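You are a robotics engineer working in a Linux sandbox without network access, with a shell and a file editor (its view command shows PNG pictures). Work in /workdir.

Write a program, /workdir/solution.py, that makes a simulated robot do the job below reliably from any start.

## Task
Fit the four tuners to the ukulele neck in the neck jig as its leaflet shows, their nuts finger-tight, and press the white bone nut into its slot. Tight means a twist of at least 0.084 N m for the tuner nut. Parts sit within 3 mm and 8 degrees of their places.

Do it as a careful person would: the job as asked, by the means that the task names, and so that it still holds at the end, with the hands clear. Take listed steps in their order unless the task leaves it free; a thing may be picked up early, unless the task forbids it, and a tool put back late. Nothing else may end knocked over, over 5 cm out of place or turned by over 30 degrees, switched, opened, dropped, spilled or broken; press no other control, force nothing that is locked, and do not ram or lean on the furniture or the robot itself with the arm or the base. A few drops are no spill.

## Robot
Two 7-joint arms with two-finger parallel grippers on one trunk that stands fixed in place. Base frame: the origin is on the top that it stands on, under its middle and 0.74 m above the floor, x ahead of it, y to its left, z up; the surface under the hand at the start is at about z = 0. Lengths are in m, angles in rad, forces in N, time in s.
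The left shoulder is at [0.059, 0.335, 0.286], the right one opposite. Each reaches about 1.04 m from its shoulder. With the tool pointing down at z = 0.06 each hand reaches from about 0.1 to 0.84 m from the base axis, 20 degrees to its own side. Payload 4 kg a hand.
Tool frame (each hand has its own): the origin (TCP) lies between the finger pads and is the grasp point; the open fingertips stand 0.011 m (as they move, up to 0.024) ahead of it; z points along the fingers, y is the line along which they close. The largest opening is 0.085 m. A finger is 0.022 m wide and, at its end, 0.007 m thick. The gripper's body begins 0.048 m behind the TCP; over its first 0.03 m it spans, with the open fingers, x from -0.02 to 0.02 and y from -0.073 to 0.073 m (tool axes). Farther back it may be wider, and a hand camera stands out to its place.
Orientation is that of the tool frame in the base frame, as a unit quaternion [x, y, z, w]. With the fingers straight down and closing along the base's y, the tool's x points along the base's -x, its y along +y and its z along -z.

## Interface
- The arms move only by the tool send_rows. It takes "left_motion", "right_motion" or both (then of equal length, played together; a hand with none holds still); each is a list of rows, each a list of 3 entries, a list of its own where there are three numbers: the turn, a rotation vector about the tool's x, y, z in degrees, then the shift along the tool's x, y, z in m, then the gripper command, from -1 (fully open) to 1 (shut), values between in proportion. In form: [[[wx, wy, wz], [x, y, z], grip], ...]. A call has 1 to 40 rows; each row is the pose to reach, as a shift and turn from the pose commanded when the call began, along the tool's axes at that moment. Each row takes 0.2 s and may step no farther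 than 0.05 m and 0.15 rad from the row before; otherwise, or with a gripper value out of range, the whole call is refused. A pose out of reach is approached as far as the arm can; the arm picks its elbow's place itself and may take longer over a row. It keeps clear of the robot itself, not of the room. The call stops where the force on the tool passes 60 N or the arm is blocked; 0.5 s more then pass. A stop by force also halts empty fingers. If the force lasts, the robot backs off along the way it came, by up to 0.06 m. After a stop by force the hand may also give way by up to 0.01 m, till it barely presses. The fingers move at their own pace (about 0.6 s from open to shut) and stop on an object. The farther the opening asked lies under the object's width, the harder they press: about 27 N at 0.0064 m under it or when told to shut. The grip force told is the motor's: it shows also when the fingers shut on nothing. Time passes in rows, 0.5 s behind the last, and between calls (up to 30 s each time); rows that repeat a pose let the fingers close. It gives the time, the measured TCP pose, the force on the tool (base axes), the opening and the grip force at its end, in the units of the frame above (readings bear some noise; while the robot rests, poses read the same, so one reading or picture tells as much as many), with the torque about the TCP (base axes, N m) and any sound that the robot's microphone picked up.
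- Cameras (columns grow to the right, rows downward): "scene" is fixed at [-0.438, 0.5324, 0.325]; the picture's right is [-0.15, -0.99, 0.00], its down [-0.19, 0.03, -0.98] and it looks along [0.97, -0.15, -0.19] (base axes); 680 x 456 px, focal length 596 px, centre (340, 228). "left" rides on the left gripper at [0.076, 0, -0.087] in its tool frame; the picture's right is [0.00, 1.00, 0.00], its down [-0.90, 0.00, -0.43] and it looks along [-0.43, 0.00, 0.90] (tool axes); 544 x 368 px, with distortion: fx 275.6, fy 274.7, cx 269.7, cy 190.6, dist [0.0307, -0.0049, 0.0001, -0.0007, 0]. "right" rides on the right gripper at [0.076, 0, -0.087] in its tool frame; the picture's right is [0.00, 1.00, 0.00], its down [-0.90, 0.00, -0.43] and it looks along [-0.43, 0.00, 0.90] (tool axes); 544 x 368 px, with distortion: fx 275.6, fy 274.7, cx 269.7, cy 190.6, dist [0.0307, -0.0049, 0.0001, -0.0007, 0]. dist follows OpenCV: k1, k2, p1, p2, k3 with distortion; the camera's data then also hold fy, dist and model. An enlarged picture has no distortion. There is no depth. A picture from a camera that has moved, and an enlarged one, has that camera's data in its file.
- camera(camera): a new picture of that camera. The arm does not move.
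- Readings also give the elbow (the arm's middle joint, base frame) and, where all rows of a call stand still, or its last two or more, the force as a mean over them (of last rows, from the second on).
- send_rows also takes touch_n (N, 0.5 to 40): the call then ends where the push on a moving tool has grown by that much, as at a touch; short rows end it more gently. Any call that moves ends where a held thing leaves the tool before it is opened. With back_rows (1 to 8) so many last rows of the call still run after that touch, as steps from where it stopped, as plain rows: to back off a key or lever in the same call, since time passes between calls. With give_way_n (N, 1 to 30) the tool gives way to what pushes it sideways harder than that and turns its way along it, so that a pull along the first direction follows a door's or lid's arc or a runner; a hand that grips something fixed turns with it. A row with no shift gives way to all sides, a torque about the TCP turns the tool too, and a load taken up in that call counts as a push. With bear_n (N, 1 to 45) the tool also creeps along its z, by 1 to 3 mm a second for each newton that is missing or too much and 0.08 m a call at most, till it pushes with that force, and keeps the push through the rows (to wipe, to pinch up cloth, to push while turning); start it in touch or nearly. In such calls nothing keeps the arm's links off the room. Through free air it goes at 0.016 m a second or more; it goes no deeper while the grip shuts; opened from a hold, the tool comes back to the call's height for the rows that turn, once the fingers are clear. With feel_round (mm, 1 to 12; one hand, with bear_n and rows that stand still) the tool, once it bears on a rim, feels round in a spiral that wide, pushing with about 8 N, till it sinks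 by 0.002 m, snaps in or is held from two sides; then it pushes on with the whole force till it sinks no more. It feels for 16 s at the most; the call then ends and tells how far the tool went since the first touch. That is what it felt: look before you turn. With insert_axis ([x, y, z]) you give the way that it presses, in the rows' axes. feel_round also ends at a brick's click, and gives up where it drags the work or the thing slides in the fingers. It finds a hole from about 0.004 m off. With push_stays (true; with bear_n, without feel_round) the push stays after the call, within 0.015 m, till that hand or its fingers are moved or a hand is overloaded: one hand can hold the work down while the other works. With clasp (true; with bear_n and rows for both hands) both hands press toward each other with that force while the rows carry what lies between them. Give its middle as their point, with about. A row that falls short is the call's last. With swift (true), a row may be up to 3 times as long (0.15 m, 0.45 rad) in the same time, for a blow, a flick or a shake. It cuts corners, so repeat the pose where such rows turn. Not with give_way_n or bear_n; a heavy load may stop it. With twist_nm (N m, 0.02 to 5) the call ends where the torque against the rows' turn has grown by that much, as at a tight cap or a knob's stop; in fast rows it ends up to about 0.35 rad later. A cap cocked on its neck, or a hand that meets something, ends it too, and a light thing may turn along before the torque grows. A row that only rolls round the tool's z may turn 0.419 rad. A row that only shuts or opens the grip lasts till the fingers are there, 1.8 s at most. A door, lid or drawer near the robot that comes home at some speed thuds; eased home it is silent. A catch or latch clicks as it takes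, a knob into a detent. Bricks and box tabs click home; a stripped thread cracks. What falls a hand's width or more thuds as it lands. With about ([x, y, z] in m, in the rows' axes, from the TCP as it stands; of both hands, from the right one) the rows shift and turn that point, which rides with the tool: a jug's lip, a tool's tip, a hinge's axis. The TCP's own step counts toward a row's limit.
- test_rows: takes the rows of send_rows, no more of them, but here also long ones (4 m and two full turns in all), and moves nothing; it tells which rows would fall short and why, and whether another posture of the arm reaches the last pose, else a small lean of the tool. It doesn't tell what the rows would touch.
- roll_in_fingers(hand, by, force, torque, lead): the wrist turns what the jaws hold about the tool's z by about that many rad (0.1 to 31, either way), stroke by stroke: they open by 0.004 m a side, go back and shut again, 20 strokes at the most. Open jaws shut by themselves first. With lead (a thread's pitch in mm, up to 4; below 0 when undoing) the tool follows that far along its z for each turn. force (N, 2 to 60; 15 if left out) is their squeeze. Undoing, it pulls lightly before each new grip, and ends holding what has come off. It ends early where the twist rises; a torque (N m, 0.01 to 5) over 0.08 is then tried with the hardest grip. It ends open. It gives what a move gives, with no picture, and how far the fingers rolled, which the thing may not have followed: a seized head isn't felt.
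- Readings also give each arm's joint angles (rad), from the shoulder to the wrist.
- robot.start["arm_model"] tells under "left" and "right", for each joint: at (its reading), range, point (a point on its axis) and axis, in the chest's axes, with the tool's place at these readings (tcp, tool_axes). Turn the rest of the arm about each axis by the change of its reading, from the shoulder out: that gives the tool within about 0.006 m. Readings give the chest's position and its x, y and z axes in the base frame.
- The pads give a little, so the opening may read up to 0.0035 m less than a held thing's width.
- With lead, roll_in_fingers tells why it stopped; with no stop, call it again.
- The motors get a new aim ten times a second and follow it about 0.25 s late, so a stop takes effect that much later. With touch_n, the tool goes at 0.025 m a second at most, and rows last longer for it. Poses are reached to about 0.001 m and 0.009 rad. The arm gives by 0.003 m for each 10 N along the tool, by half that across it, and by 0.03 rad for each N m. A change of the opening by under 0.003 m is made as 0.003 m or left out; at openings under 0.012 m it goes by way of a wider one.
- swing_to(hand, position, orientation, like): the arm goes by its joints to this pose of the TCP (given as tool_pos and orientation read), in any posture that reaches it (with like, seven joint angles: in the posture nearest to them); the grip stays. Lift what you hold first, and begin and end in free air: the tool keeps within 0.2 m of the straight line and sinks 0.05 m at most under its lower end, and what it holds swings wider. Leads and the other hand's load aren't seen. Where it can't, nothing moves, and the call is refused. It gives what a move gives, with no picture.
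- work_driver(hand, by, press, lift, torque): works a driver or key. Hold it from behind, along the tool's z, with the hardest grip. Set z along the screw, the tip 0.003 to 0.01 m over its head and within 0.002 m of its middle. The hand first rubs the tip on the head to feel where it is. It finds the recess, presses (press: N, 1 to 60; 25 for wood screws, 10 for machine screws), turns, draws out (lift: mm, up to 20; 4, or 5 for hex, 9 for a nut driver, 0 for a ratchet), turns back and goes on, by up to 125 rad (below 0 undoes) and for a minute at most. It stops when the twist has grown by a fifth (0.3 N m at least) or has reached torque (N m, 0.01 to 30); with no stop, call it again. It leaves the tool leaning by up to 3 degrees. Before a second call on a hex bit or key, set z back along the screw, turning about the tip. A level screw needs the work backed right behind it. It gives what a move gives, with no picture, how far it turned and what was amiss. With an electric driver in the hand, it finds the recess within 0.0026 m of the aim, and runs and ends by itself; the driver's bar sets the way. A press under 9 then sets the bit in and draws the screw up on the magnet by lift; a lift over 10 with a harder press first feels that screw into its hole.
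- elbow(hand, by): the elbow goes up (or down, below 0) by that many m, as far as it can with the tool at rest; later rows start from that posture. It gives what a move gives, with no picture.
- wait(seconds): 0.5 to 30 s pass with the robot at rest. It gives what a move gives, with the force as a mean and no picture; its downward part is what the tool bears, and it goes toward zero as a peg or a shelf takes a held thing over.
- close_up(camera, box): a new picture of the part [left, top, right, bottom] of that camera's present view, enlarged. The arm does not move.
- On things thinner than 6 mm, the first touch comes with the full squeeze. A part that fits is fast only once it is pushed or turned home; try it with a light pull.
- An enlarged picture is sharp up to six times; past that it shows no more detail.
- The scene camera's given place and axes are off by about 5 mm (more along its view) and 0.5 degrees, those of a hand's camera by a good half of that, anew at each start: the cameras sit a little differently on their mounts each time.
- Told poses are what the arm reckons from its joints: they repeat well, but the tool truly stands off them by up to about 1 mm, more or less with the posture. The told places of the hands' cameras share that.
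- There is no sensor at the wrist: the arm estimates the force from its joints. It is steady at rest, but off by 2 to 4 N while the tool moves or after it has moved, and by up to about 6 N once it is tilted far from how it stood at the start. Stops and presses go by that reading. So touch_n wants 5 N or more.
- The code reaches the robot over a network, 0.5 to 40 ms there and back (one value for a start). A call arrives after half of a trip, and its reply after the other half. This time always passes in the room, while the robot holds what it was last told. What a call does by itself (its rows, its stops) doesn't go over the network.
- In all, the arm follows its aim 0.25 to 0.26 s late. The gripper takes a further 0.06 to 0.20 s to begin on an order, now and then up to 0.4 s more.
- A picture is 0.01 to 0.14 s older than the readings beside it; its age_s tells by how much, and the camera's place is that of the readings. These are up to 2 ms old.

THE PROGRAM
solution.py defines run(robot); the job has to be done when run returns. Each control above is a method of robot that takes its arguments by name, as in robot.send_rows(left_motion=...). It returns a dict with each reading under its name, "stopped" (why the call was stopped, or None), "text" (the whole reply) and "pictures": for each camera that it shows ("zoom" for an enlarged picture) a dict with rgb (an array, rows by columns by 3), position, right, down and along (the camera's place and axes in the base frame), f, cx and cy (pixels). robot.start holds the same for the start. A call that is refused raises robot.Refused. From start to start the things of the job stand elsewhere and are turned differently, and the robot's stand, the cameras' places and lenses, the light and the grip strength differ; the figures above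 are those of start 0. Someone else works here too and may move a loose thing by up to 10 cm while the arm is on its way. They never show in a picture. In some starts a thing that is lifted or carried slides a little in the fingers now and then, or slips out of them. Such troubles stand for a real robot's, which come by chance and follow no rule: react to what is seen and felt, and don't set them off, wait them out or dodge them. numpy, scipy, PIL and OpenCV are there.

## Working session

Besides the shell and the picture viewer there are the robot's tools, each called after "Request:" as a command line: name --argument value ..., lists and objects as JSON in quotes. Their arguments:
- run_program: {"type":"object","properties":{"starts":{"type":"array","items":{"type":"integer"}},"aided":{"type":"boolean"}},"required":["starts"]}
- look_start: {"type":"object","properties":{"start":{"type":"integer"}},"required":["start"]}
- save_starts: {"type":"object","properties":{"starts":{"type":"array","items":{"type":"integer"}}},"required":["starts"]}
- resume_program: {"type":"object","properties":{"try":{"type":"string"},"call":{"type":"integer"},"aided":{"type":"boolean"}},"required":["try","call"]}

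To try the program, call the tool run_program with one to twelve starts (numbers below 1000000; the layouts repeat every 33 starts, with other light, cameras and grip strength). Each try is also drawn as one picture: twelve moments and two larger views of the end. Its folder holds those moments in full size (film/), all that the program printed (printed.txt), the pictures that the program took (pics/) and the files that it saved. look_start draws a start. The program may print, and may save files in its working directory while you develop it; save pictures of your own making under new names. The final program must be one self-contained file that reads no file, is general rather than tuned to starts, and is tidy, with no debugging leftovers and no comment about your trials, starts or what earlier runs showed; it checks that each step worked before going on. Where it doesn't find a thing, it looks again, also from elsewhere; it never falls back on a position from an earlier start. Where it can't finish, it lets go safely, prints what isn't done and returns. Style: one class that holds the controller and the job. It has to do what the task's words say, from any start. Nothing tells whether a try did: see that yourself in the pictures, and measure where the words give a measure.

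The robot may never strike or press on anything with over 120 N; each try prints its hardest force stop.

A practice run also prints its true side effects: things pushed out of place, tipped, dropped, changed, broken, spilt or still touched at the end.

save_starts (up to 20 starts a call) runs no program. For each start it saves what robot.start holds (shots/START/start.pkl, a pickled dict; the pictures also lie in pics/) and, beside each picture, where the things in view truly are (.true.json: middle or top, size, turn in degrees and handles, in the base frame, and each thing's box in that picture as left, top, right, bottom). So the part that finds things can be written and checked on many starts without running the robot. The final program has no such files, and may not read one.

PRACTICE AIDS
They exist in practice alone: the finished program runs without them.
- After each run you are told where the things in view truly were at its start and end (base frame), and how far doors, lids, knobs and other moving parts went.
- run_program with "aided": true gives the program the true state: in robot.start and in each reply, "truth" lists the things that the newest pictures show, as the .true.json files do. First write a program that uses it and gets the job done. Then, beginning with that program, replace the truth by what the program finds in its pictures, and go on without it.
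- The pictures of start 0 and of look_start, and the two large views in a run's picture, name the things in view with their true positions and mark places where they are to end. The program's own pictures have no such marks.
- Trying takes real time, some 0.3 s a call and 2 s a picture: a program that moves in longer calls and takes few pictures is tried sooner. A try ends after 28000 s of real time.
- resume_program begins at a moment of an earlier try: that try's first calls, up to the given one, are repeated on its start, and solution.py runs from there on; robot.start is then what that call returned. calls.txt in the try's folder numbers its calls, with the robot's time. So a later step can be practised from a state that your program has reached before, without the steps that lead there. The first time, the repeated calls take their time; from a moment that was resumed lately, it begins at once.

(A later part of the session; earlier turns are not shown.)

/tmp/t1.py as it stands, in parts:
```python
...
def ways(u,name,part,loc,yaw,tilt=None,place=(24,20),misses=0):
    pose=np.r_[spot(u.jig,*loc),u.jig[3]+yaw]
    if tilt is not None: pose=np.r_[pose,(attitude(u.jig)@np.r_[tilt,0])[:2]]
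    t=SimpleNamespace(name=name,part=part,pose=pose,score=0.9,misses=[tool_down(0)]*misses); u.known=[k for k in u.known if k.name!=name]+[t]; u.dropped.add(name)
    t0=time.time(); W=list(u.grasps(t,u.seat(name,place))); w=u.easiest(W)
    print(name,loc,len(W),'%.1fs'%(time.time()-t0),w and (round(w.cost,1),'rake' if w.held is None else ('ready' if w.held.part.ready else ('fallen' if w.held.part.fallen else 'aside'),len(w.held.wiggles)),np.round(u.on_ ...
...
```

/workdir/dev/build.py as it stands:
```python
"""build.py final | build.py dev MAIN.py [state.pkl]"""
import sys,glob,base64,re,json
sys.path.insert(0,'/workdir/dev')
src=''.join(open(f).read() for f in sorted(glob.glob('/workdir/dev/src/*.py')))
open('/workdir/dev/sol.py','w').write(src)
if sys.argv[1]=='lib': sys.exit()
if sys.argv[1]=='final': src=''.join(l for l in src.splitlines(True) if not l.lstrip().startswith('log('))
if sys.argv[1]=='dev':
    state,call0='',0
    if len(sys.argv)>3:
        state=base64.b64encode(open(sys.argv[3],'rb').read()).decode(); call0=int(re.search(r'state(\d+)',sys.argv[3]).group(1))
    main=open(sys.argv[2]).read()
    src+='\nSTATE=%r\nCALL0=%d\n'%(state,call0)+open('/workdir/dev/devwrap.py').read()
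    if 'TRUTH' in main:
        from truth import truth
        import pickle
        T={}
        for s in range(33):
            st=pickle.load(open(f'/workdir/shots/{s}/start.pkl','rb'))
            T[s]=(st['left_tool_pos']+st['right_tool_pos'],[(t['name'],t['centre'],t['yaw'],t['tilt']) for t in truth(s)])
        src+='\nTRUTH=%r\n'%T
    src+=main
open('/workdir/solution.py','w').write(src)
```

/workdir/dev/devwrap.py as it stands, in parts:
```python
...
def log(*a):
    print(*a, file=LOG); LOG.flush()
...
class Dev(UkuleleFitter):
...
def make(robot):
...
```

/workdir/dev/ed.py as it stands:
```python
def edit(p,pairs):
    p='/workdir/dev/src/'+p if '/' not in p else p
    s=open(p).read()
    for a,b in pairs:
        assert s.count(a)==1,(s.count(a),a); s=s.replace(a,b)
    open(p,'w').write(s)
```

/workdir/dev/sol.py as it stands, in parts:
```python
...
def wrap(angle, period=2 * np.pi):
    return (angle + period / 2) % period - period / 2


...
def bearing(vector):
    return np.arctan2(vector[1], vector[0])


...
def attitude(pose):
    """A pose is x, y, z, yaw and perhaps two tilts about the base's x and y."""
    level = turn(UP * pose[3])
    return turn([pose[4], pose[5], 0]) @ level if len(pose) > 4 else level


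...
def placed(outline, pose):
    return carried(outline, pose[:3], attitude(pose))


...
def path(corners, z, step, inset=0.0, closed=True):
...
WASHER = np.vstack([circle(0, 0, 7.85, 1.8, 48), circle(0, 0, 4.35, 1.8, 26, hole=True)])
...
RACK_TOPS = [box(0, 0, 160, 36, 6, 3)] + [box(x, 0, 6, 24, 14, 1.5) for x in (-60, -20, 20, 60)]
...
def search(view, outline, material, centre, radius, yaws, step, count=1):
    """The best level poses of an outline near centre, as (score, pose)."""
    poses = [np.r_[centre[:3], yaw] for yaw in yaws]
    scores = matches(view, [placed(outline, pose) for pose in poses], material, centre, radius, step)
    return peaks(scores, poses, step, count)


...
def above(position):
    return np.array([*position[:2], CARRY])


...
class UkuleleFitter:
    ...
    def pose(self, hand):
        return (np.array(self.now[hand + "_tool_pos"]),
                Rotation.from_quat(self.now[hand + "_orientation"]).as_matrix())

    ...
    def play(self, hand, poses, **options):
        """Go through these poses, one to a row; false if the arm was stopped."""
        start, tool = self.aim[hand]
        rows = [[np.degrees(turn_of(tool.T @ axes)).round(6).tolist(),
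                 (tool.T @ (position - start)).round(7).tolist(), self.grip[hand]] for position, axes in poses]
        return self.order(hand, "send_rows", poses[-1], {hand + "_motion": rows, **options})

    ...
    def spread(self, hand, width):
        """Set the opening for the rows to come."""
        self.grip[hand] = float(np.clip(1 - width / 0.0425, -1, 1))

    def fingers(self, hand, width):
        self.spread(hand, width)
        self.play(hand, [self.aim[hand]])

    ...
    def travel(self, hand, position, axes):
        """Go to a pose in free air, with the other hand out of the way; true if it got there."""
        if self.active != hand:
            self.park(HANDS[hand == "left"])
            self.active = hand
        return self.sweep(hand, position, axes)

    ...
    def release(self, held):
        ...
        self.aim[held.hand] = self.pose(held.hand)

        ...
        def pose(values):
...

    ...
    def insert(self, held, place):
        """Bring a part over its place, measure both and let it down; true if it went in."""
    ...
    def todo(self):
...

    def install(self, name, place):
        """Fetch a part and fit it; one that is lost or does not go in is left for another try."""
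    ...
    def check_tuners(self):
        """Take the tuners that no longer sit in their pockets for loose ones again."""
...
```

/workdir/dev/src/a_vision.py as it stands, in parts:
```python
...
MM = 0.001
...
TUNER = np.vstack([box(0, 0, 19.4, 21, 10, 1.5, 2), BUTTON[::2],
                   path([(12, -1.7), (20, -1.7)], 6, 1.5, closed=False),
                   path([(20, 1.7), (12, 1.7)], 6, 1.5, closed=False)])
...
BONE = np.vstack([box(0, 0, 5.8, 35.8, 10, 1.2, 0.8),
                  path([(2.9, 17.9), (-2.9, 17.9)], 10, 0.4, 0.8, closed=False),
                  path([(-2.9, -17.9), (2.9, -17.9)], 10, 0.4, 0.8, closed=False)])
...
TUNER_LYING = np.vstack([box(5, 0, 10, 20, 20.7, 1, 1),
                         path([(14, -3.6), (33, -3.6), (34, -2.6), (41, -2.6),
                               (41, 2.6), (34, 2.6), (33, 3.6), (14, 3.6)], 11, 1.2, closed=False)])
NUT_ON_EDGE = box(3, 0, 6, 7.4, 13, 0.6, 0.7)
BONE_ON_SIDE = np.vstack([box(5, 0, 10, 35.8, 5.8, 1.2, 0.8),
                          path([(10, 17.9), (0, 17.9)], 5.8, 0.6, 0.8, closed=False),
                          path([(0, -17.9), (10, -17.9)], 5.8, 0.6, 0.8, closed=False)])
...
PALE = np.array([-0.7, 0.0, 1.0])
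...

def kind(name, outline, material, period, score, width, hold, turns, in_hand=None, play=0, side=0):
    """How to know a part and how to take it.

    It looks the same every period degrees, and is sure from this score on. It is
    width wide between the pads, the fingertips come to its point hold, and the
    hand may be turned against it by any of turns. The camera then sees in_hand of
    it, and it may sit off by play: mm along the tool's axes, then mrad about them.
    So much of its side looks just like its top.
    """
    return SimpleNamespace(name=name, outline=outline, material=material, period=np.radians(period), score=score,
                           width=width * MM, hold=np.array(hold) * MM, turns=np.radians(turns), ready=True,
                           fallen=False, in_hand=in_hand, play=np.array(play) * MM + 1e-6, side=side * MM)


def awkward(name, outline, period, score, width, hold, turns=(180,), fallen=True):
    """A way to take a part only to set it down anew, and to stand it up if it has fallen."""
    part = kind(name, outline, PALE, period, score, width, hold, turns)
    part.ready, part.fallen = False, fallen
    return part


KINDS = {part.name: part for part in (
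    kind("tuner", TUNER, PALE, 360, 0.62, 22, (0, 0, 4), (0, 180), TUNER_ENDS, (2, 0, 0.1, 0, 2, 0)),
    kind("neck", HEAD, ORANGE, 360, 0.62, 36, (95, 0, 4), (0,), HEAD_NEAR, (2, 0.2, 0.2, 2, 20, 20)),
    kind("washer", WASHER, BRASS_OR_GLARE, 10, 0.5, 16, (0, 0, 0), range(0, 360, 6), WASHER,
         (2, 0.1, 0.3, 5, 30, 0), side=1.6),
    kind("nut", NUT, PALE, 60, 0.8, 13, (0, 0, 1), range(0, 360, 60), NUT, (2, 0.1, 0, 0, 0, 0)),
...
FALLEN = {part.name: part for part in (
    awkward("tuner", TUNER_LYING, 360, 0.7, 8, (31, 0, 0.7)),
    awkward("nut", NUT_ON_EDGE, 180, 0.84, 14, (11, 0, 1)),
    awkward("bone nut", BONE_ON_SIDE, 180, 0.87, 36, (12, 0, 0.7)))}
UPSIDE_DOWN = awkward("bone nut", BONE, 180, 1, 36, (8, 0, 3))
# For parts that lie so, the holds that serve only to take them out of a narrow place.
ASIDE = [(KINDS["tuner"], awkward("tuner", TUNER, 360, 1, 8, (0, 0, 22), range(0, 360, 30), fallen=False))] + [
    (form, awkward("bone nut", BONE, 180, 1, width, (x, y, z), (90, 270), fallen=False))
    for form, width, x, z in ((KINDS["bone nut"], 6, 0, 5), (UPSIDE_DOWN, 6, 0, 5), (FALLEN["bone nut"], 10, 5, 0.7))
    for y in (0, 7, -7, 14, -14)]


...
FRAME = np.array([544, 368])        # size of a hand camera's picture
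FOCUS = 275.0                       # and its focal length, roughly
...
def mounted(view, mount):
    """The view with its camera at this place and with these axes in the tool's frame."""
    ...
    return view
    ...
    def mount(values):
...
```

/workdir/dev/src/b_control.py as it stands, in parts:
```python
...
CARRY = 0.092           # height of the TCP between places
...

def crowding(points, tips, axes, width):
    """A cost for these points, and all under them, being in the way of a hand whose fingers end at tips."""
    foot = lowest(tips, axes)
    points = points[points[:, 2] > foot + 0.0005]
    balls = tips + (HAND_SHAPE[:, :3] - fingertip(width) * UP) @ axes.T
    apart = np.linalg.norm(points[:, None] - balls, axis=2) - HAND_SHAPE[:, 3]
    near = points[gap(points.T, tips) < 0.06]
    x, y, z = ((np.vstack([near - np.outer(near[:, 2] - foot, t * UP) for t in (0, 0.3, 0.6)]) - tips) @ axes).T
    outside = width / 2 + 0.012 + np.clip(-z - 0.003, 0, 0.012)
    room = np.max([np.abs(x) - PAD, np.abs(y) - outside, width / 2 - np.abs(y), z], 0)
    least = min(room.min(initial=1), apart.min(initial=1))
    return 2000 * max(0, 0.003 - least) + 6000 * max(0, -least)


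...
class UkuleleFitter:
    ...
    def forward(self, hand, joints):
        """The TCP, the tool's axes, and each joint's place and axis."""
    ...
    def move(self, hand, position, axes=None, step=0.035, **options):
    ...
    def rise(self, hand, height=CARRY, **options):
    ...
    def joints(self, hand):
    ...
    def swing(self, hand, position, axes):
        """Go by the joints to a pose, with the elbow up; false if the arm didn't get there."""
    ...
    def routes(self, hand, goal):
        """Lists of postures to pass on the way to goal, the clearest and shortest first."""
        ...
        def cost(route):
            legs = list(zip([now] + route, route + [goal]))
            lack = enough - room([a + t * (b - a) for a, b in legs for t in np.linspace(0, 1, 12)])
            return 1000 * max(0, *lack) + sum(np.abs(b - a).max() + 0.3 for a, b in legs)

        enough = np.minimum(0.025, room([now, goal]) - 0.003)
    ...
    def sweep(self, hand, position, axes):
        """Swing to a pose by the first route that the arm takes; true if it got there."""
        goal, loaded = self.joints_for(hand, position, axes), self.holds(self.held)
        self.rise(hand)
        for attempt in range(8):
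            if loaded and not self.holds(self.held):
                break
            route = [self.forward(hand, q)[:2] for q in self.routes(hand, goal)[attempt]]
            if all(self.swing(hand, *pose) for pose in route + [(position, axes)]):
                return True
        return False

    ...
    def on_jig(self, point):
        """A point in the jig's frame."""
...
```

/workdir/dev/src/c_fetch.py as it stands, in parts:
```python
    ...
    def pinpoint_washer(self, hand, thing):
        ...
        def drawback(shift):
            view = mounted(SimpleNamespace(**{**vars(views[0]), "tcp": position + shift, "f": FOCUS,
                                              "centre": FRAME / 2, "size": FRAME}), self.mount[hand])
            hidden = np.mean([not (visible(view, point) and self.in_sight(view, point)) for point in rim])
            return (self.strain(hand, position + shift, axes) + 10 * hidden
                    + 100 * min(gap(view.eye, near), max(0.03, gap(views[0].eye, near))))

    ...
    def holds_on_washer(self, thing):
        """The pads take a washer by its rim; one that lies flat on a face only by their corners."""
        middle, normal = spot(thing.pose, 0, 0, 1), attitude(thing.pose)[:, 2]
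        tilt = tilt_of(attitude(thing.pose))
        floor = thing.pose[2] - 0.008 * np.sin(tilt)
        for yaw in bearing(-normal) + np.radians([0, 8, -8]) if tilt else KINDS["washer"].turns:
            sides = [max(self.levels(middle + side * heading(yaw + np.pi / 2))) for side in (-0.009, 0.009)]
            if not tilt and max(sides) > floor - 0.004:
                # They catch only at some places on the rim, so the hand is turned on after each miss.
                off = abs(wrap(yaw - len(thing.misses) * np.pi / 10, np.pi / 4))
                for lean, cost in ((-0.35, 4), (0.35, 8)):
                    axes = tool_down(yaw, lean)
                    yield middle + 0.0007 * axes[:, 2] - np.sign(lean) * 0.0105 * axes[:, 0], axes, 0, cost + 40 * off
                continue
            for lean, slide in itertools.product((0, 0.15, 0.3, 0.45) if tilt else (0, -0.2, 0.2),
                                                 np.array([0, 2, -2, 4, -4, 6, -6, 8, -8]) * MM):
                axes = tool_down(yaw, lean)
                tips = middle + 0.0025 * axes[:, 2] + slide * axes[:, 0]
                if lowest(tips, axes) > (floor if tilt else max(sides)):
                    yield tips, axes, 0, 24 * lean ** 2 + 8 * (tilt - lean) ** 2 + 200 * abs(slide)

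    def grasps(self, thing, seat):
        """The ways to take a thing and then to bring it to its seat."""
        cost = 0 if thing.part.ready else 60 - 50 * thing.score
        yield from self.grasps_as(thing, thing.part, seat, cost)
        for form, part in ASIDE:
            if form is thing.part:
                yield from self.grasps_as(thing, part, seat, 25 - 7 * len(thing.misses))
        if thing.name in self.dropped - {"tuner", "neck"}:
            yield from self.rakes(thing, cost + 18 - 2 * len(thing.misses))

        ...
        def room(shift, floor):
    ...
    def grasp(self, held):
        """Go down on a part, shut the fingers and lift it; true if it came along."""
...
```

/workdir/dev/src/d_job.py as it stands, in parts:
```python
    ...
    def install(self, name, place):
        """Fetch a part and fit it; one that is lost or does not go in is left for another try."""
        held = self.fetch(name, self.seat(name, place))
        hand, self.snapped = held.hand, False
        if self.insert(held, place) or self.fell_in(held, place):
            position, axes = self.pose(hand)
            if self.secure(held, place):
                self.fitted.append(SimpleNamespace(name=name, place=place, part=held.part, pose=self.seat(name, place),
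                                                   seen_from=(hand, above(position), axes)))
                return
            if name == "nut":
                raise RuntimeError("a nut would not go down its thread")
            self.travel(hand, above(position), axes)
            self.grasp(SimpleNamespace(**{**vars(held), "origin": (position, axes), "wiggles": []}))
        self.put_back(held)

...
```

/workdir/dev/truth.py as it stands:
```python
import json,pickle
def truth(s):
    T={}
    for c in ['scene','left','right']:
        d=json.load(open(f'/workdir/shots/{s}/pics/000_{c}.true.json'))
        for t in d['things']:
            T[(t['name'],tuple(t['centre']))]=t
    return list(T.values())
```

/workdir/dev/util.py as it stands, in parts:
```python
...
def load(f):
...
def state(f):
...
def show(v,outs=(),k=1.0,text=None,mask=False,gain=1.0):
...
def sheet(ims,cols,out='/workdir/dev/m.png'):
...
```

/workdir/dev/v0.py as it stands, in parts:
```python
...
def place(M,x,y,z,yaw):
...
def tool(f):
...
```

View /workdir/dev/m.png

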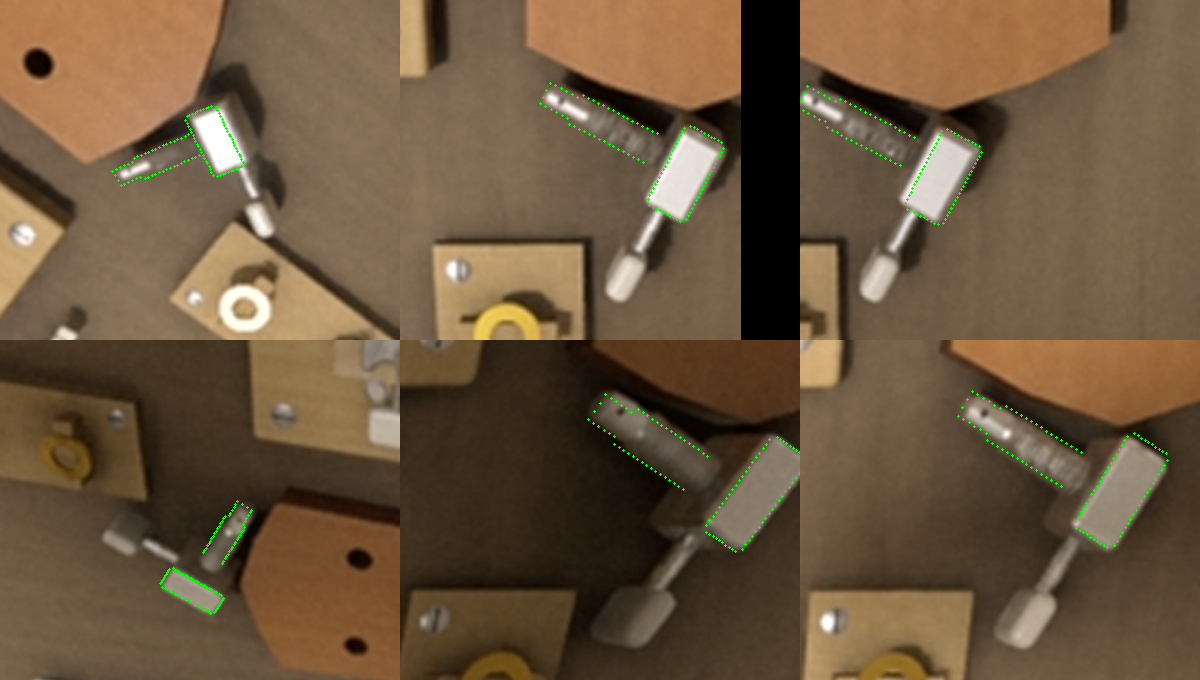

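```bash
cd /workdir; awk '/== state 124 /,/== state 418 /' runs/033_start68/log.txt | python3 -c "
import sys,re
o=''
for l in sys.stdin:
    if l.startswith('pinpoint'):
        a=[float(x) for x in re.findall(r'\[([^]]*)\]',l)[-1].split()]; o+='\nP%s %s %.0f,%.0f z%.0f t%.2f'%(pic,l.split()[2][0],a[0]*1000,a[1]*1000,a[2]*1000,(a[4]**2+a[5]**2)**.5 if len(a)>4 else 0)
    elif 'picture' in l: pic=l.split()[0]
    elif l.startswith('grasp '): o+=' off'+re.sub(r'\s+',' ',re.sub(r'(\.\d)\d*',r'\1',l.split('offset')[1].strip())); on=1
    elif l.startswith('grasped'): o+=' '+l.split()[1]; on=0
    elif l.startswith('#') and globals().get('on'):
        m=re.search(r'p\[[^,]*, [^,]*, ([^]]*)\].* w0.0(\d+) f(\d+)',l); o+=' z%.1f/w%s%s'%(float(m.group(1))*1000,m.group(2),'f'+m.group(3) if m.group(3)!='0' else '') if float(m.group(1))<0.08 or 1 else ''
    elif l.startswith(('PUT','EV','== ')): o+=' '+l.strip()[:40]
print(o)" | cut -c1-230; grep -E "^#(15[5-9]|17[0-3]|31[5-7]) " runs/033_start68/log.txt | sed -E 's/ q\[[^]]*\]//' | cut -c1-150
```

```text
 == state 124 before washer (-24, -20)
P#131 T 395,-43 z14 t0.00
P#137 T 395,-42 z14 t0.00 off[ 0. 0. 22.6] z87.0/w252 z36.1/w252 z36.0/w190 z38.3/w133 z40.4/w133 z40.3/w245 z92.3/w245 False
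P#150 T 392,-80 z14 t0.00 off[ 0. 0. 22.6] z87.1/w248 z36.1/w248 z36.1/w184 z36.0/w160f8 z40.8/w160f8 z40.8/w000f24 z40.8/w241 z92.6/w241 False
P#164 T 398,-120 z14 t0.00 off[ 0. 0. 22.6] z87.0/w248 z36.5/w248 z37.1/w187 z36.9/w160f8 z40.7/w160f8 z40.7/w160f28 z92.5/w160f29 True PUT BACK washer == state 176 before washer (-24, -20)
P#181 T 398,-159 z14 t0.00 off[ 0. 0. 22.6] z86.8/w248 z36.5/w248 z36.4/w187 z36.4/w129 z40.4/w129 z40.1/w235 z92.4/w235 False
P#194 T 396,-42 z14 t0.00 off[ 0. 0. 22.6] z86.9/w248 z36.5/w248 z36.4/w187 z38.2/w133f1 z40.5/w129 z40.5/w241 z92.5/w241 False
P#207 T 399,-160 z14 t0.00 off[ 0. 0. 22.6] z86.8/w252 z36.0/w252 z37.1/w190 z38.2/w133 z40.0/w133 z40.0/w241 z92.7/w245 False
P#220 T 399,-160 z14 t0.00 off[ 0. 0. 22.6] z86.4/w248 z36.2/w248 z36.3/w187 z36.2/w129 z40.9/w129 z41.0/w235 z92.2/w235 False
P#233 T 396,-41 z14 t0.00 off[ 0. 0. 22.6] z87.3/w299f1 z36.2/w248 z36.2/w187 z36.2/w156f6 z40.7/w156f7 z40.6/w156f29 z92.5/w156f29 True == state 249 before washer (-24, 20)
P#254 T 396,-168 z10 t0.59
P#260 T 396,-168 z10 t0.60 EV rake washer [-253.7998  -77.3318   40
P#275 T 402,-108 z6 t0.00 off[-10.8 0. 24.4] z86.7/w248 z32.5/w248 z32.8/w190f2 z33.3/w150f3 z34.0/w133 z33.9/w241 z92.3/w241 False
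P#288 F 356,-169 z0 t0.00
P#296 T 398,-170 z6 t0.00 off[-10.8 0. 24.4] z87.1/w255 z32.4/w255 z32.6/w197 z33.1/w143f1 z36.0/w143f1 z35.9/w000f23 z35.8/w241 z92.7/w241 False
P#310 T 402,-107 z6 t0.00 off[-10.8 0. 24.4] z87.3/w252 z32.5/w252 z32.8/w187f1 z32.9/w150f4 z32.8/w150f5 z34.2/w000f4 z34.3/w241 z91.8/w241 False
P#324 T 402,-107 z6 t0.00 off[10.8 0. 24.4] z86.4/w252 z32.3/w252f1 z32.6/w190 z32.7/w150f4 z32.8/w150f3 z33.4/w150f3 z34.2/w150f25 z92.8/w150f25 True == state 341 before washer (24, -20)
P#346 T 396,-67 z6 t0.00 off[-10.8 0. 24.4] z86.6/w248 z32.4/w248 z32.7/w187f1 z32.8/w150f4 z33.0/w150f4 z33.3/w150f3 z33.9/w143f26 z93.1/w143f26 True == state 363 before washer (24, 20)
P#368 T 399,-171 z6 t0.00 off[-10.8 0. 24.4] z86.9/w248 z32.4/w248 z32.7/w190f2 z32.8/w153f4 z32.7/w143f3 z33.8/w133 z33.7/w245 z92.7/w245 False
P#382 T 397,-175 z6 t0.00 off[10.8 0. 24.4] z87.0/w255 z32.2/w255 z32.5/w190f1 z32.8/w153f5 z32.8/w143f2 z34.2/w133 z34.1/w241 z92.6/w241 False
P#396 T 396,-178 z6 t0.00
P#402 T 396,-177 z6 t0.00 off[10.8 0. 24.4] z86.4/w252 z32.3/w252f1 z32.4/w204f3 z32.6/w150f3 z34.5/w150f3 z34.6/w150f25 z91.9/w150f25 True == state 418 before nut (-24, -20)
#155 t344.6 send_ l n1  p[0.3921, -0.0802, 0.036] F[-1.0, 0.5, 0.0] T w0.0160 f8 
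#156 t345.3 send_ l n1  p[0.3922, -0.0801, 0.0408] F[-0.9, 0.9, -1.3] T w0.0160 f8 
#157 t346.2 send_ l n1  p[0.3923, -0.0803, 0.0408] F[-1.1, 0.9, -1.2] T w0.0000 f24 stopped in row 1 (left hand): the held thing left the tool; the co
#158 t347.4 send_ l n1  p[0.3923, -0.0803, 0.0408] F[-1.1, 1.1, -1.3] T w0.0241 f0 
#159 t348.3 send_ l n2  p[0.3924, -0.0799, 0.0926] F[0.2, 0.3, -1.4] T w0.0241 f0 
#170 t369.6 send_ l n1  p[0.3983, -0.1199, 0.0407] F[-1.5, 0.1, 0.2] T w0.0160 f8 
#171 t370.5 send_ l n1  p[0.3984, -0.1201, 0.0407] F[-1.4, 0.1, 0.3] T w0.0160 f28 
#172 t371.9 send_ l n4  p[0.3981, -0.1197, 0.0925] F[-0.6, 0.6, -0.4] T w0.0160 f29 
#173 t373.4 swing l n0  p[0.3943, -0.0817, 0.0916] F[0.0, 1.1, 0.9] T w0.0000 f23 stopped (left hand): the held thing left the tool; the commanded pos
#315 t653.3 send_ r n1  p[0.4023, -0.1048, 0.0329] F[0.3, -4.4, 8.1] T w0.0150 f4 
#316 t654.6 send_ r n3  p[0.4031, -0.1042, 0.0328] F[0.5, -3.1, 7.6] T w0.0150 f5 
#317 t655.6 send_ r n1  p[0.4012, -0.1058, 0.0342] F[-0.3, -2.8, 0.8] T w0.0000 f4 stopped in row 1 (right hand): the held thing left the tool; the co
```

```bash
cd /workdir; cat > /tmp/t4.py <<'EOF'
import sys; sys.path.insert(0,'/workdir/dev')
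from util import *
D='/workdir/runs/033_start68/'
u=state(D+'state0176.pkl'); print(u.rack, u.jig); ims=[]
L=open(D+'log.txt').read().split('\n')
for n in (135,148,162,179,192,205,218,231):
    f=glob.glob(D+'v%04d_*'%n)[0]; v=load(f)
    i=[k for k,l in enumerate(L) if l.startswith('#%d picture'%n)][0]
    l=[l for l in L[i:i+12] if l.startswith('pinpoint')][0]; pose=np.array(re.findall(r'\[([^]]*)\]',l)[-1].split(),float)
    w=[l for l in L[i:i+12] if l.startswith('washer')][0]
    print(n,w,'yaw %.0f'%np.degrees(wrap(bearing(v.tool[:,1])-u.rack[3],np.pi)),'on rack',((pose[:3]-u.rack[:3])@attitude(u.rack)*1000).round(1))
    ims.append(show(v,[placed(WASHER,pose[:6])]+[placed(t,u.rack) for t in RACK_TOPS[1:]],k=0.6))
sheet(ims,4)
EOF
python3 /tmp/t4.py
```

```text
[ 0.3985 -0.1007 -0.      1.5689] [ 0.3187  0.0904 -0.0005  1.5708]
135 washer 0.9 [ 0.395  -0.0419  0.0132  0.     -0.0496 -0.0193] yaw 0 on rack [58.8  3.9 14. ]
148 washer 0.84 [ 0.3925 -0.0801  0.0135 -0.      0.0671 -0.0002] yaw -0 on rack [20.6  6.3 14. ]
162 washer 0.86 [ 0.3983 -0.1196  0.0134  0.     -0.0305 -0.0061] yaw 6 on rack [-18.9   0.5  14. ]
179 washer 0.84 [ 0.3981 -0.1593  0.0135  0.     -0.0018  0.0011] yaw -0 on rack [-58.6   0.5  14. ]
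192 washer 0.97 [ 0.3954 -0.042   0.0136 -0.     -0.0606  0.0357] yaw -0 on rack [58.7  3.1 14. ]
205 washer 0.99 [ 0.3989 -0.1606  0.0135  0.     -0.049   0.0048] yaw 0 on rack [-59.8  -0.8  14. ]
218 washer 0.99 [ 0.3988 -0.16    0.0131  0.     -0.0217 -0.0021] yaw -6 on rack [-59.3  -0.8  14. ]
231 washer 1.0 [ 0.3955 -0.041   0.0137 -0.      0.0576  0.0201] yaw 6 on rack [59.7  3.  14. ]
```

View /workdir/dev/m.png

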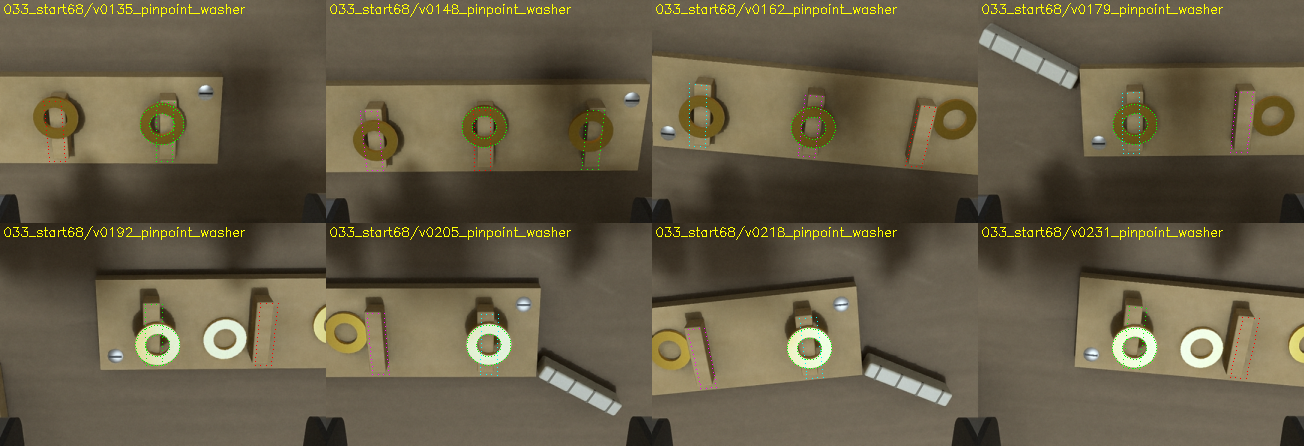

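```bash
cd /workdir; cat > /tmp/t5.py <<'EOF'
import sys,re,glob,numpy as np,collections
R=[]
for d in sorted(glob.glob('/workdir/runs/0[23][0-9]_start*')):
    if int(d.split('/')[-1][:3])<24 or d.split('/')[-1][:3] in ('030','031'): continue
    try: L=open(d+'/log.txt').read().split('\n')
    except: continue
    for i,l in enumerate(L):
        if l.startswith('washer '): raw=[float(x) for x in re.findall(r'\[([^]]*)\]',l)[0].split()]
        if l.startswith('pinpoint washer True'): pose=[float(x) for x in re.findall(r'\[([^]]*)\]',l)[-1].split()]
        if l.startswith('grasp ') and 'washer' in l and L[i-1].startswith('pinpoint'):
            off=[float(x) for x in re.findall(r'\[([^]]*)\]',l)[-1].split()]
            j=i+1; S=[]
            while not L[j].startswith('grasped'):
                m=re.search(r'p\[[^,]*, [^,]*, ([^]]*)\].* w(0.\d+) f(\d+)',L[j]); j+=1
                if m: S.append((float(m.group(1))*1000,float(m.group(2))*1000,int(m.group(3))))
            tilt=np.hypot(*pose[4:6]); ok='True' in L[j]
            kind='corner' if abs(off[0])>9.3 and tilt==0 else 'rib' if tilt==0 and abs(pose[2]-0.014)<0.0005 else 'tilt' if tilt else 'other'
            R.append((kind,d[-11:],ok,S,raw[2]*1000,tilt,l.split()[1]))
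print(collections.Counter((r[0],r[2]) for r in R))
rib=[r for r in R if r[0]=='rib' and len(r[3])>4]
dep=np.array([r[4]+1-(r[3][2][0]-24.1) for r in rib]); ok=np.array([r[2] for r in rib]); told=np.array([15-(r[3][2][0]-24.1) for r in rib])
for a,b in ((-9,1.5),(1.5,2),(2,2.5),(2.5,3),(3,3.5),(3.5,9)): m=(dep>a)&(dep<=b); n=(told>a)&(told<=b); print(a,b,m.sum(),(~ok[m]).sum(),'| told',n.sum(),(~ok[n]).sum())
for r in rib:
    if not r[2]: print(r[1],r[6],'raw %.1f'%r[4],' '.join('%.1f/%.1f/%d'%s for s in r[3][1:6]))
print('tilted'); 
for r in R:
    if r[0]=='tilt' and not r[2]: print(r[1],'%.2f'%r[5],' '.join('%.1f/%.1f/%d'%s for s in r[3][1:6]))
EOF
python3 /tmp/t5.py
```

```text
Counter({('rib', True): 141, ('corner', False): 129, ('corner', True): 39, ('tilt', True): 18, ('tilt', False): 9, ('rib', False): 8, ('other', False): 2, ('other', True): 1})
-9 1.5 6 2 | told 0 0
1.5 2 12 1 | told 10 2
2 2.5 34 4 | told 54 1
2.5 3 37 1 | told 79 4
3 3.5 35 0 | told 6 1
3.5 9 25 0 | told 0 0
024_start37 left raw 11.3 36.1/25.3/0 37.4/19.2/0 37.0/13.1/0 41.1/13.1/0 40.7/23.9/0
033_start64 right raw 14.1 36.6/25.2/0 36.6/19.3/0 36.5/13.1/0 40.4/13.1/0 40.4/24.5/0
033_start68 left raw 13.2 36.1/25.2/0 36.0/19.0/0 38.3/13.3/0 40.4/13.3/0 40.3/24.5/0
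033_start68 left raw 13.5 36.1/24.8/0 36.1/18.4/0 36.0/16.0/8 40.8/16.0/8 40.8/0.0/24
033_start68 left raw 13.5 36.5/24.8/0 36.4/18.7/0 36.4/12.9/0 40.4/12.9/0 40.1/23.5/0
033_start68 left raw 13.6 36.5/24.8/0 36.4/18.7/0 38.2/13.3/1 40.5/12.9/0 40.5/24.1/0
033_start68 left raw 13.5 36.0/25.2/0 37.1/19.0/0 38.2/13.3/0 40.0/13.3/0 40.0/24.1/0
033_start68 left raw 13.1 36.2/24.8/0 36.3/18.7/0 36.2/12.9/0 40.9/12.9/0 41.0/23.5/0
tilted
028_start52 0.34 59.5/25.6/0 92.1/25.2/0
028_start52 0.39 59.5/24.8/0 92.3/24.8/0
029_start44 0.77 59.8/25.2/0 92.7/25.2/0
029_start44 0.77 59.7/25.6/0 92.3/25.6/0
029_start44 0.84 61.1/25.2/0 91.4/25.2/0
029_start44 0.85 59.8/25.6/0 91.9/25.6/0
029_start44 0.87 61.3/25.6/0 91.6/25.6/0
029_start44 0.92 61.2/25.2/0 92.6/25.2/0
033_start66 0.84 61.2/25.2/0 91.8/25.2/0
```

```bash
cd /workdir/dev; cat > /tmp/e3.py <<'EOF'
import sys; sys.path.insert(0,'/workdir/dev')
from ed import edit
edit('a_vision.py',[
('''def awkward(name, outline, period, score, width, hold, turns=(180,), fallen=True):
    """A way to take a part only to set it down anew, and to stand it up if it has fallen."""
    part = kind(name, outline, PALE, period, score, width, hold, turns)
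    part.ready, part.fallen = False, fallen
    return part
''','''def fallen(name, outline, period, score, width, hold):
    """How to know a part that has fallen over, and how to take it to stand it up."""
    return changed(kind(name, outline, PALE, period, score, width, hold, (180,)), ready=False, fallen=True)


def aside(form, width, hold, turns):
    """A hold that serves only to take a part that lies in this form out of a narrow place."""
    return changed(form, form=form, width=width * MM, hold=np.array(hold) * MM, turns=np.radians(turns),
                   ready=False, fallen=False)
'''),
('''def kind(name,''','''def changed(record, **fields):
    return SimpleNamespace(**{**vars(record), **fields})


def kind(name,'''),
('awkward("tuner", TUNER_LYING','fallen("tuner", TUNER_LYING'),
('awkward("nut", NUT_ON_EDGE','fallen("nut", NUT_ON_EDGE'),
('awkward("bone nut", BONE_ON_SIDE','fallen("bone nut", BONE_ON_SIDE'),
('UPSIDE_DOWN = awkward(','UPSIDE_DOWN = fallen('),
('''# For parts that lie so, the holds that serve only to take them out of a narrow place.
ASIDE = [(KINDS["tuner"], awkward("tuner", TUNER, 360, 1, 8, (0, 0, 22), range(0, 360, 30), fallen=False))] + [
    (form, awkward("bone nut", BONE, 180, 1, width, (x, y, z), (90, 270), fallen=False))
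    for form, width, x, z in ((KINDS["bone nut"], 6, 0, 5), (UPSIDE_DOWN, 6, 0, 5), (FALLEN["bone nut"], 10, 5, 0.7))
    for y in (0, 7, -7, 14, -14)]
''','''ASIDE = [aside(KINDS["tuner"], 8, (0, 0, 22), range(0, 360, 30)),
         aside(FALLEN["tuner"], 10, (5, 0, 16), (90, 270)),
         aside(FALLEN["tuner"], 20, (1, 0, 14), (0, 180)),
         aside(FALLEN["nut"], 6, (3, 0, 6), (90, 270)),
         *(aside(form, width, (x, y, z), (90, 270)) for y in (0, 7, -7, 14, -14) for form, width, x, z in
           ((KINDS["bone nut"], 6, 0, 5), (UPSIDE_DOWN, 6, 0, 5), (FALLEN["bone nut"], 10, 5, 0.7)))]
'''),
])
edit('b_control.py',[
('''def crowding(''','''def along(postures):
    """The postures that swings by the joints go through between these."""
    return [a + t * (b - a) for a, b in zip(postures, postures[1:]) for t in np.linspace(0, 1, 12)]


def crowding('''),
('''            legs = list(zip([now] + route, route + [goal]))
            lack = enough - room([a + t * (b - a) for a, b in legs for t in np.linspace(0, 1, 12)])
            return 1000 * max(0, *lack) + sum(np.abs(b - a).max() + 0.3 for a, b in legs)
''','''            postures = [now, *route, goal]
            lack = enough - room(along(postures))
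            return 1000 * max(0, *lack) + np.sum(np.abs(np.diff(postures, axis=0)).max(1) + 0.3)
'''),
('''            route = [self.forward(hand, q)[:2] for q in self.routes(hand, goal)[attempt]]
            if all(self.swing(hand, *pose) for pose in route + [(position, axes)]):
                return True
''','''            route = self.routes(hand, goal)[attempt]
            # A swing may sag in the middle, and is then made that much higher.
            heights = [self.forward(hand, q)[0][2] for q in along([self.joints(hand), *route, goal])]
            sag = min(heights[0], CARRY) - min(heights)
            height = CARRY + sag * (sag > 0.004)
            self.rise(hand, height)
            poses = [self.forward(hand, q)[:2] for q in route] + [(position, axes)]
            if all(self.swing(hand, np.r_[p[:2], max(p[2], height)], a) for p, a in poses):
                return position[2] >= height or self.move(hand, position)
'''),
])
edit('c_fetch.py',[
('''        for form, part in ASIDE:
            if form is thing.part:''','''        for part in ASIDE:
            if part.form is thing.part:'''),
('''                tips = middle + 0.0025 * axes[:, 2] + slide * axes[:, 0]
''','''                tips = middle + (0.0025 if tilt else 0.004) * axes[:, 2] + slide * axes[:, 0]
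'''),
('''            view = mounted(SimpleNamespace(**{**vars(views[0]), "tcp": position + shift, "f": FOCUS,
                                              "centre": FRAME / 2, "size": FRAME}), self.mount[hand])
''','''            view = changed(views[0], tcp=position + shift, f=FOCUS, centre=FRAME / 2, size=FRAME)
            mounted(view, self.mount[hand])
'''),
])
edit('d_job.py',[
('''self.grasp(SimpleNamespace(**{**vars(held), "origin": (position, axes), "wiggles": []}))''','''self.grasp(changed(held, origin=(position, axes), wiggles=[]))'''),
])
EOF
python3 /tmp/e3.py; cat >> /tmp/t1.py <<'EOF'
u=state('/workdir/runs/033_start53/state0089.pkl'); u.shaken=False
p=u.on_jig(np.array([0.633,0.2834,0]))*1000
for m in (0,1,3): ways(u,'tuner',FALLEN['tuner'],p,1.885-u.jig[3],misses=m)
EOF
python3 /tmp/t1.py | tail -11
```

```text
['tuner', 'tuner', 'tuner', 'tuner', 'neck', 'washer', 'washer', 'washer', 'washer', 'nut', 'nut', 'nut', 'nut']
bone nut (47, -11, 36) 468 0.4s (np.float64(33.3), ('fallen', 0), array([59., -4., 64.]), False)
bone nut (39, -3, 36) 230 0.4s (np.float64(15.0), ('fallen', 0), array([51., -3., 60.]), False)
bone nut (30, -2, 36) 276 0.7s (np.float64(44.0), 'rake', array([26.,  2., 66.]), array([40.,  0.,  0.]))
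bone nut (-5, 0, 36) 210 0.4s (np.float64(26.0), ('aside', 0), array([ 0.,  0., 61.]), False)
bone nut (0, 0, 36) 504 0.4s (np.float64(1.0), ('ready', 0), array([ 0.,  0., 65.]), False)
bone nut (0, 0, 36) 448 0.4s (np.float64(0.0), ('ready', 0), array([ 0.,  0., 65.]), False)
bone nut (0, -75, 0) 624 1.9s (np.float64(39.5), 'rake', array([  7., -82.,  30.]), array([ -0., -24.,   0.]))
tuner [ -92.287  -126.6064    0.0735] 108 0.1s (np.float64(25.0), ('aside', 0), array([ -90., -122.,   40.]), False)
tuner [ -92.287  -126.6064    0.0735] 108 0.0s (np.float64(19.0), ('aside', 0), array([ -90., -122.,   40.]), False)
tuner [ -92.287  -126.6064    0.0735] 108 0.1s (np.float64(7.0), ('aside', 0), array([ -90., -122.,   40.]), False)
```

```bash
cd /workdir; python3 dev/dr.py runs/032_start{45,54,60} | cut -c1-300; for s in 45 54 60; do ls runs/032_start$s/v*look_round* | head -2; done > /tmp/fl; python3 dev/util.py 3 0.8 $(cat /tmp/fl)
```

```text
===== runs/032_start45
drop neck 88: R#109 <at 124 -9 49 tilt 51> <unseated (-24, 20)> R#115 <unseated (24, -20)> R#122 |124t P#127(z15 fallen) P#130NO R#132 P#135NO R#137 LLLLLLLP#164(z15) MISS P#169NO R#171 LLP#180NO R#182 LLP#194NO R#196 P#199NO R#201 P#204NO short#205 R#206 LLP#215NO R#217 P#220(z15) MISS P#226NO R#22
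===== runs/032_start54
drop neck 88: R#108 <at 122 -7 48 tilt 55> <unseated (-24, -20)> R#112 <unseated (24, -20)> R#118 |120t LLLLLLLP#144NO R#146 P#149NO R#151 LLLLLLLLLLP#184NO R#186 LLLLLLLLLLLLLLP#231NO R#233 P#236NO R#238 LP#244NO R#246 LLLLLLLLLLP#279NO R#281 LLLLLP#299NO R#301 LLLLLLLLLLLLLLLLLLLLL<FAILED no tuner
===== runs/032_start60
drop neck 49: R#119 <at 105 -81 18 tilt 19> <unseated (24, -20)> R#131 |133t P#136NO R#138 LLP#147NO R#149 P#152NO R#154 P#158NO R#160 LLLLLLLLP#187NO R#189 LLP#198NO R#200 P#203NO R#205 LLLLLLLLLLLLLLLLLLLLL<FAILED no tuner was found> 
```

View /workdir/dev/m.png

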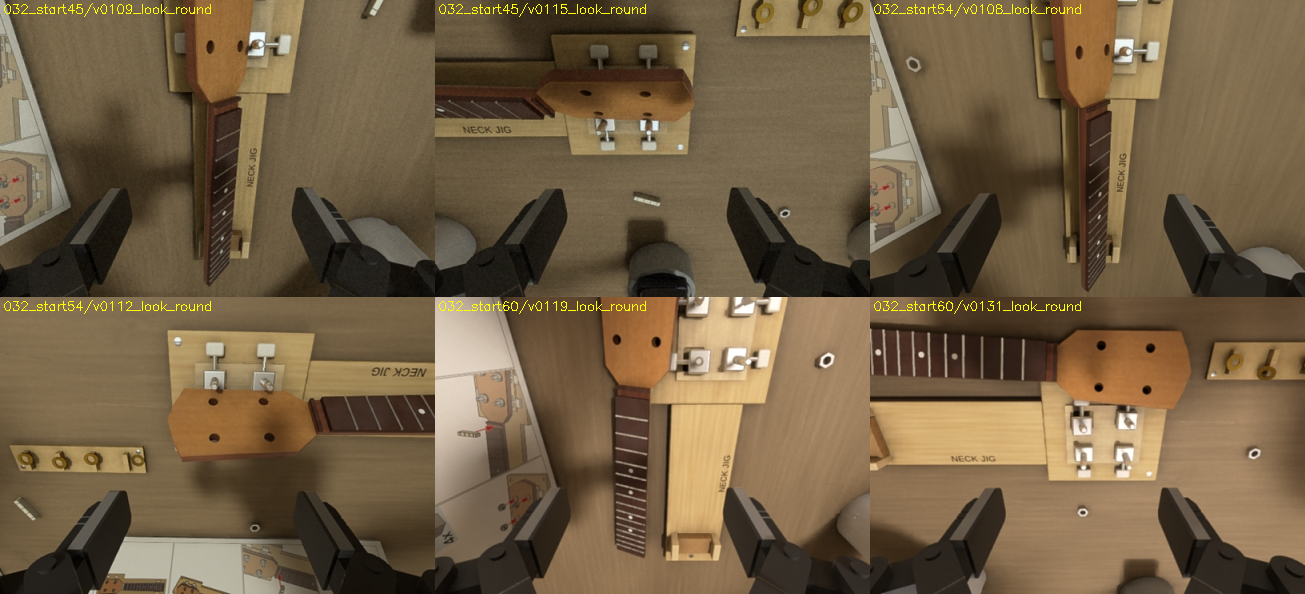

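```bash
cd /workdir/dev; cat > m12.py <<'EOF'
# drop parts on purpose along their real paths; the normal job recovers
def run(robot):
    d = make(robot); rng = np.random.default_rng(int(abs(robot.start['pictures']['left']['position'][0]) * 1e6) + SEED + int(robot.start['pictures']['scene']['rgb'].sum()) % 100000)
    Dev.screw_down = lambda s, held, place: (s.release(held), True)[1]
    S = SimpleNamespace(mode=None, left=dict(BUDGET), t=0)
    def let_go(held, drift=np.zeros(3)):
        h = held.hand; p, a = d.aim[h]
        log('EV drop', held.name, S.mode, *np.round(d.on_jig(p) * 1000).astype(int))
        d.spread(h, held.part.width + 0.008); d.play(h, [(p + k * drift, a) for k in (1, 2, 3, 4)]); d.play(h, [d.aim[h]])
        if S.mode != 'hover' or held.name == 'neck': d.fingers(h, 0)
        S.mode = None; S.left[held.name] -= 1
    grasp, carry, measure = Dev.grasp, Dev.carry, Dev.measure_held
    def grasp2(s, held):
        ok = grasp(s, held); S.mode = None
        if ok and S.left.get(held.name, 0) > 0 and rng.random() < (1 if held.name == 'neck' else CHANCE):
            S.mode = rng.choice(['lift', 'path', 'hover'], p=[0.2, 0, 0.8] if held.name == 'neck' else [0.25, 0.6, 0.15])
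            if S.mode == 'lift':
                s.rise(held.hand); s.move(held.hand, np.r_[s.aim[held.hand][0][:2], rng.uniform(held.origin[0][2] + 0.02, CARRY)])
                let_go(held); s.release(held); s.rise(held.hand); return False
        return ok
    def carry2(s, held, position, axes):
        if S.mode == 'path':
            p, a = s.aim[held.hand]; t = min(1, rng.uniform(0.1, 1.15)); way = above(position) - above(p)
            step = way / np.linalg.norm(way) * rng.uniform(0.003, 0.015) * (t < 1)
            if s.travel(held.hand, above(p) + t * way - 2 * step, a if t < 0.5 else axes):
                let_go(held, step); return False
        return carry(s, held, position, axes)
    def measure2(s, view, held):
        measure(s, view, held)
        if S.mode == 'hover': let_go(held)
    Dev.grasp, Dev.carry, Dev.measure_held = grasp2, carry2, measure2
    def finish(s):
        for _ in range(40):
            if s.shaken: s.check_tuners()
            if len(s.fitted) < UPTO: s.install(*s.todo()[0])
    Dev.finish = finish
    try: d.run()
    except Exception: log(traceback.format_exc()); raise
SEED = 1; CHANCE = 0.6; UPTO = 5
BUDGET = {'tuner': 6, 'neck': 1}
EOF
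python3 build.py dev m12.py
```

```text
(no output)
```

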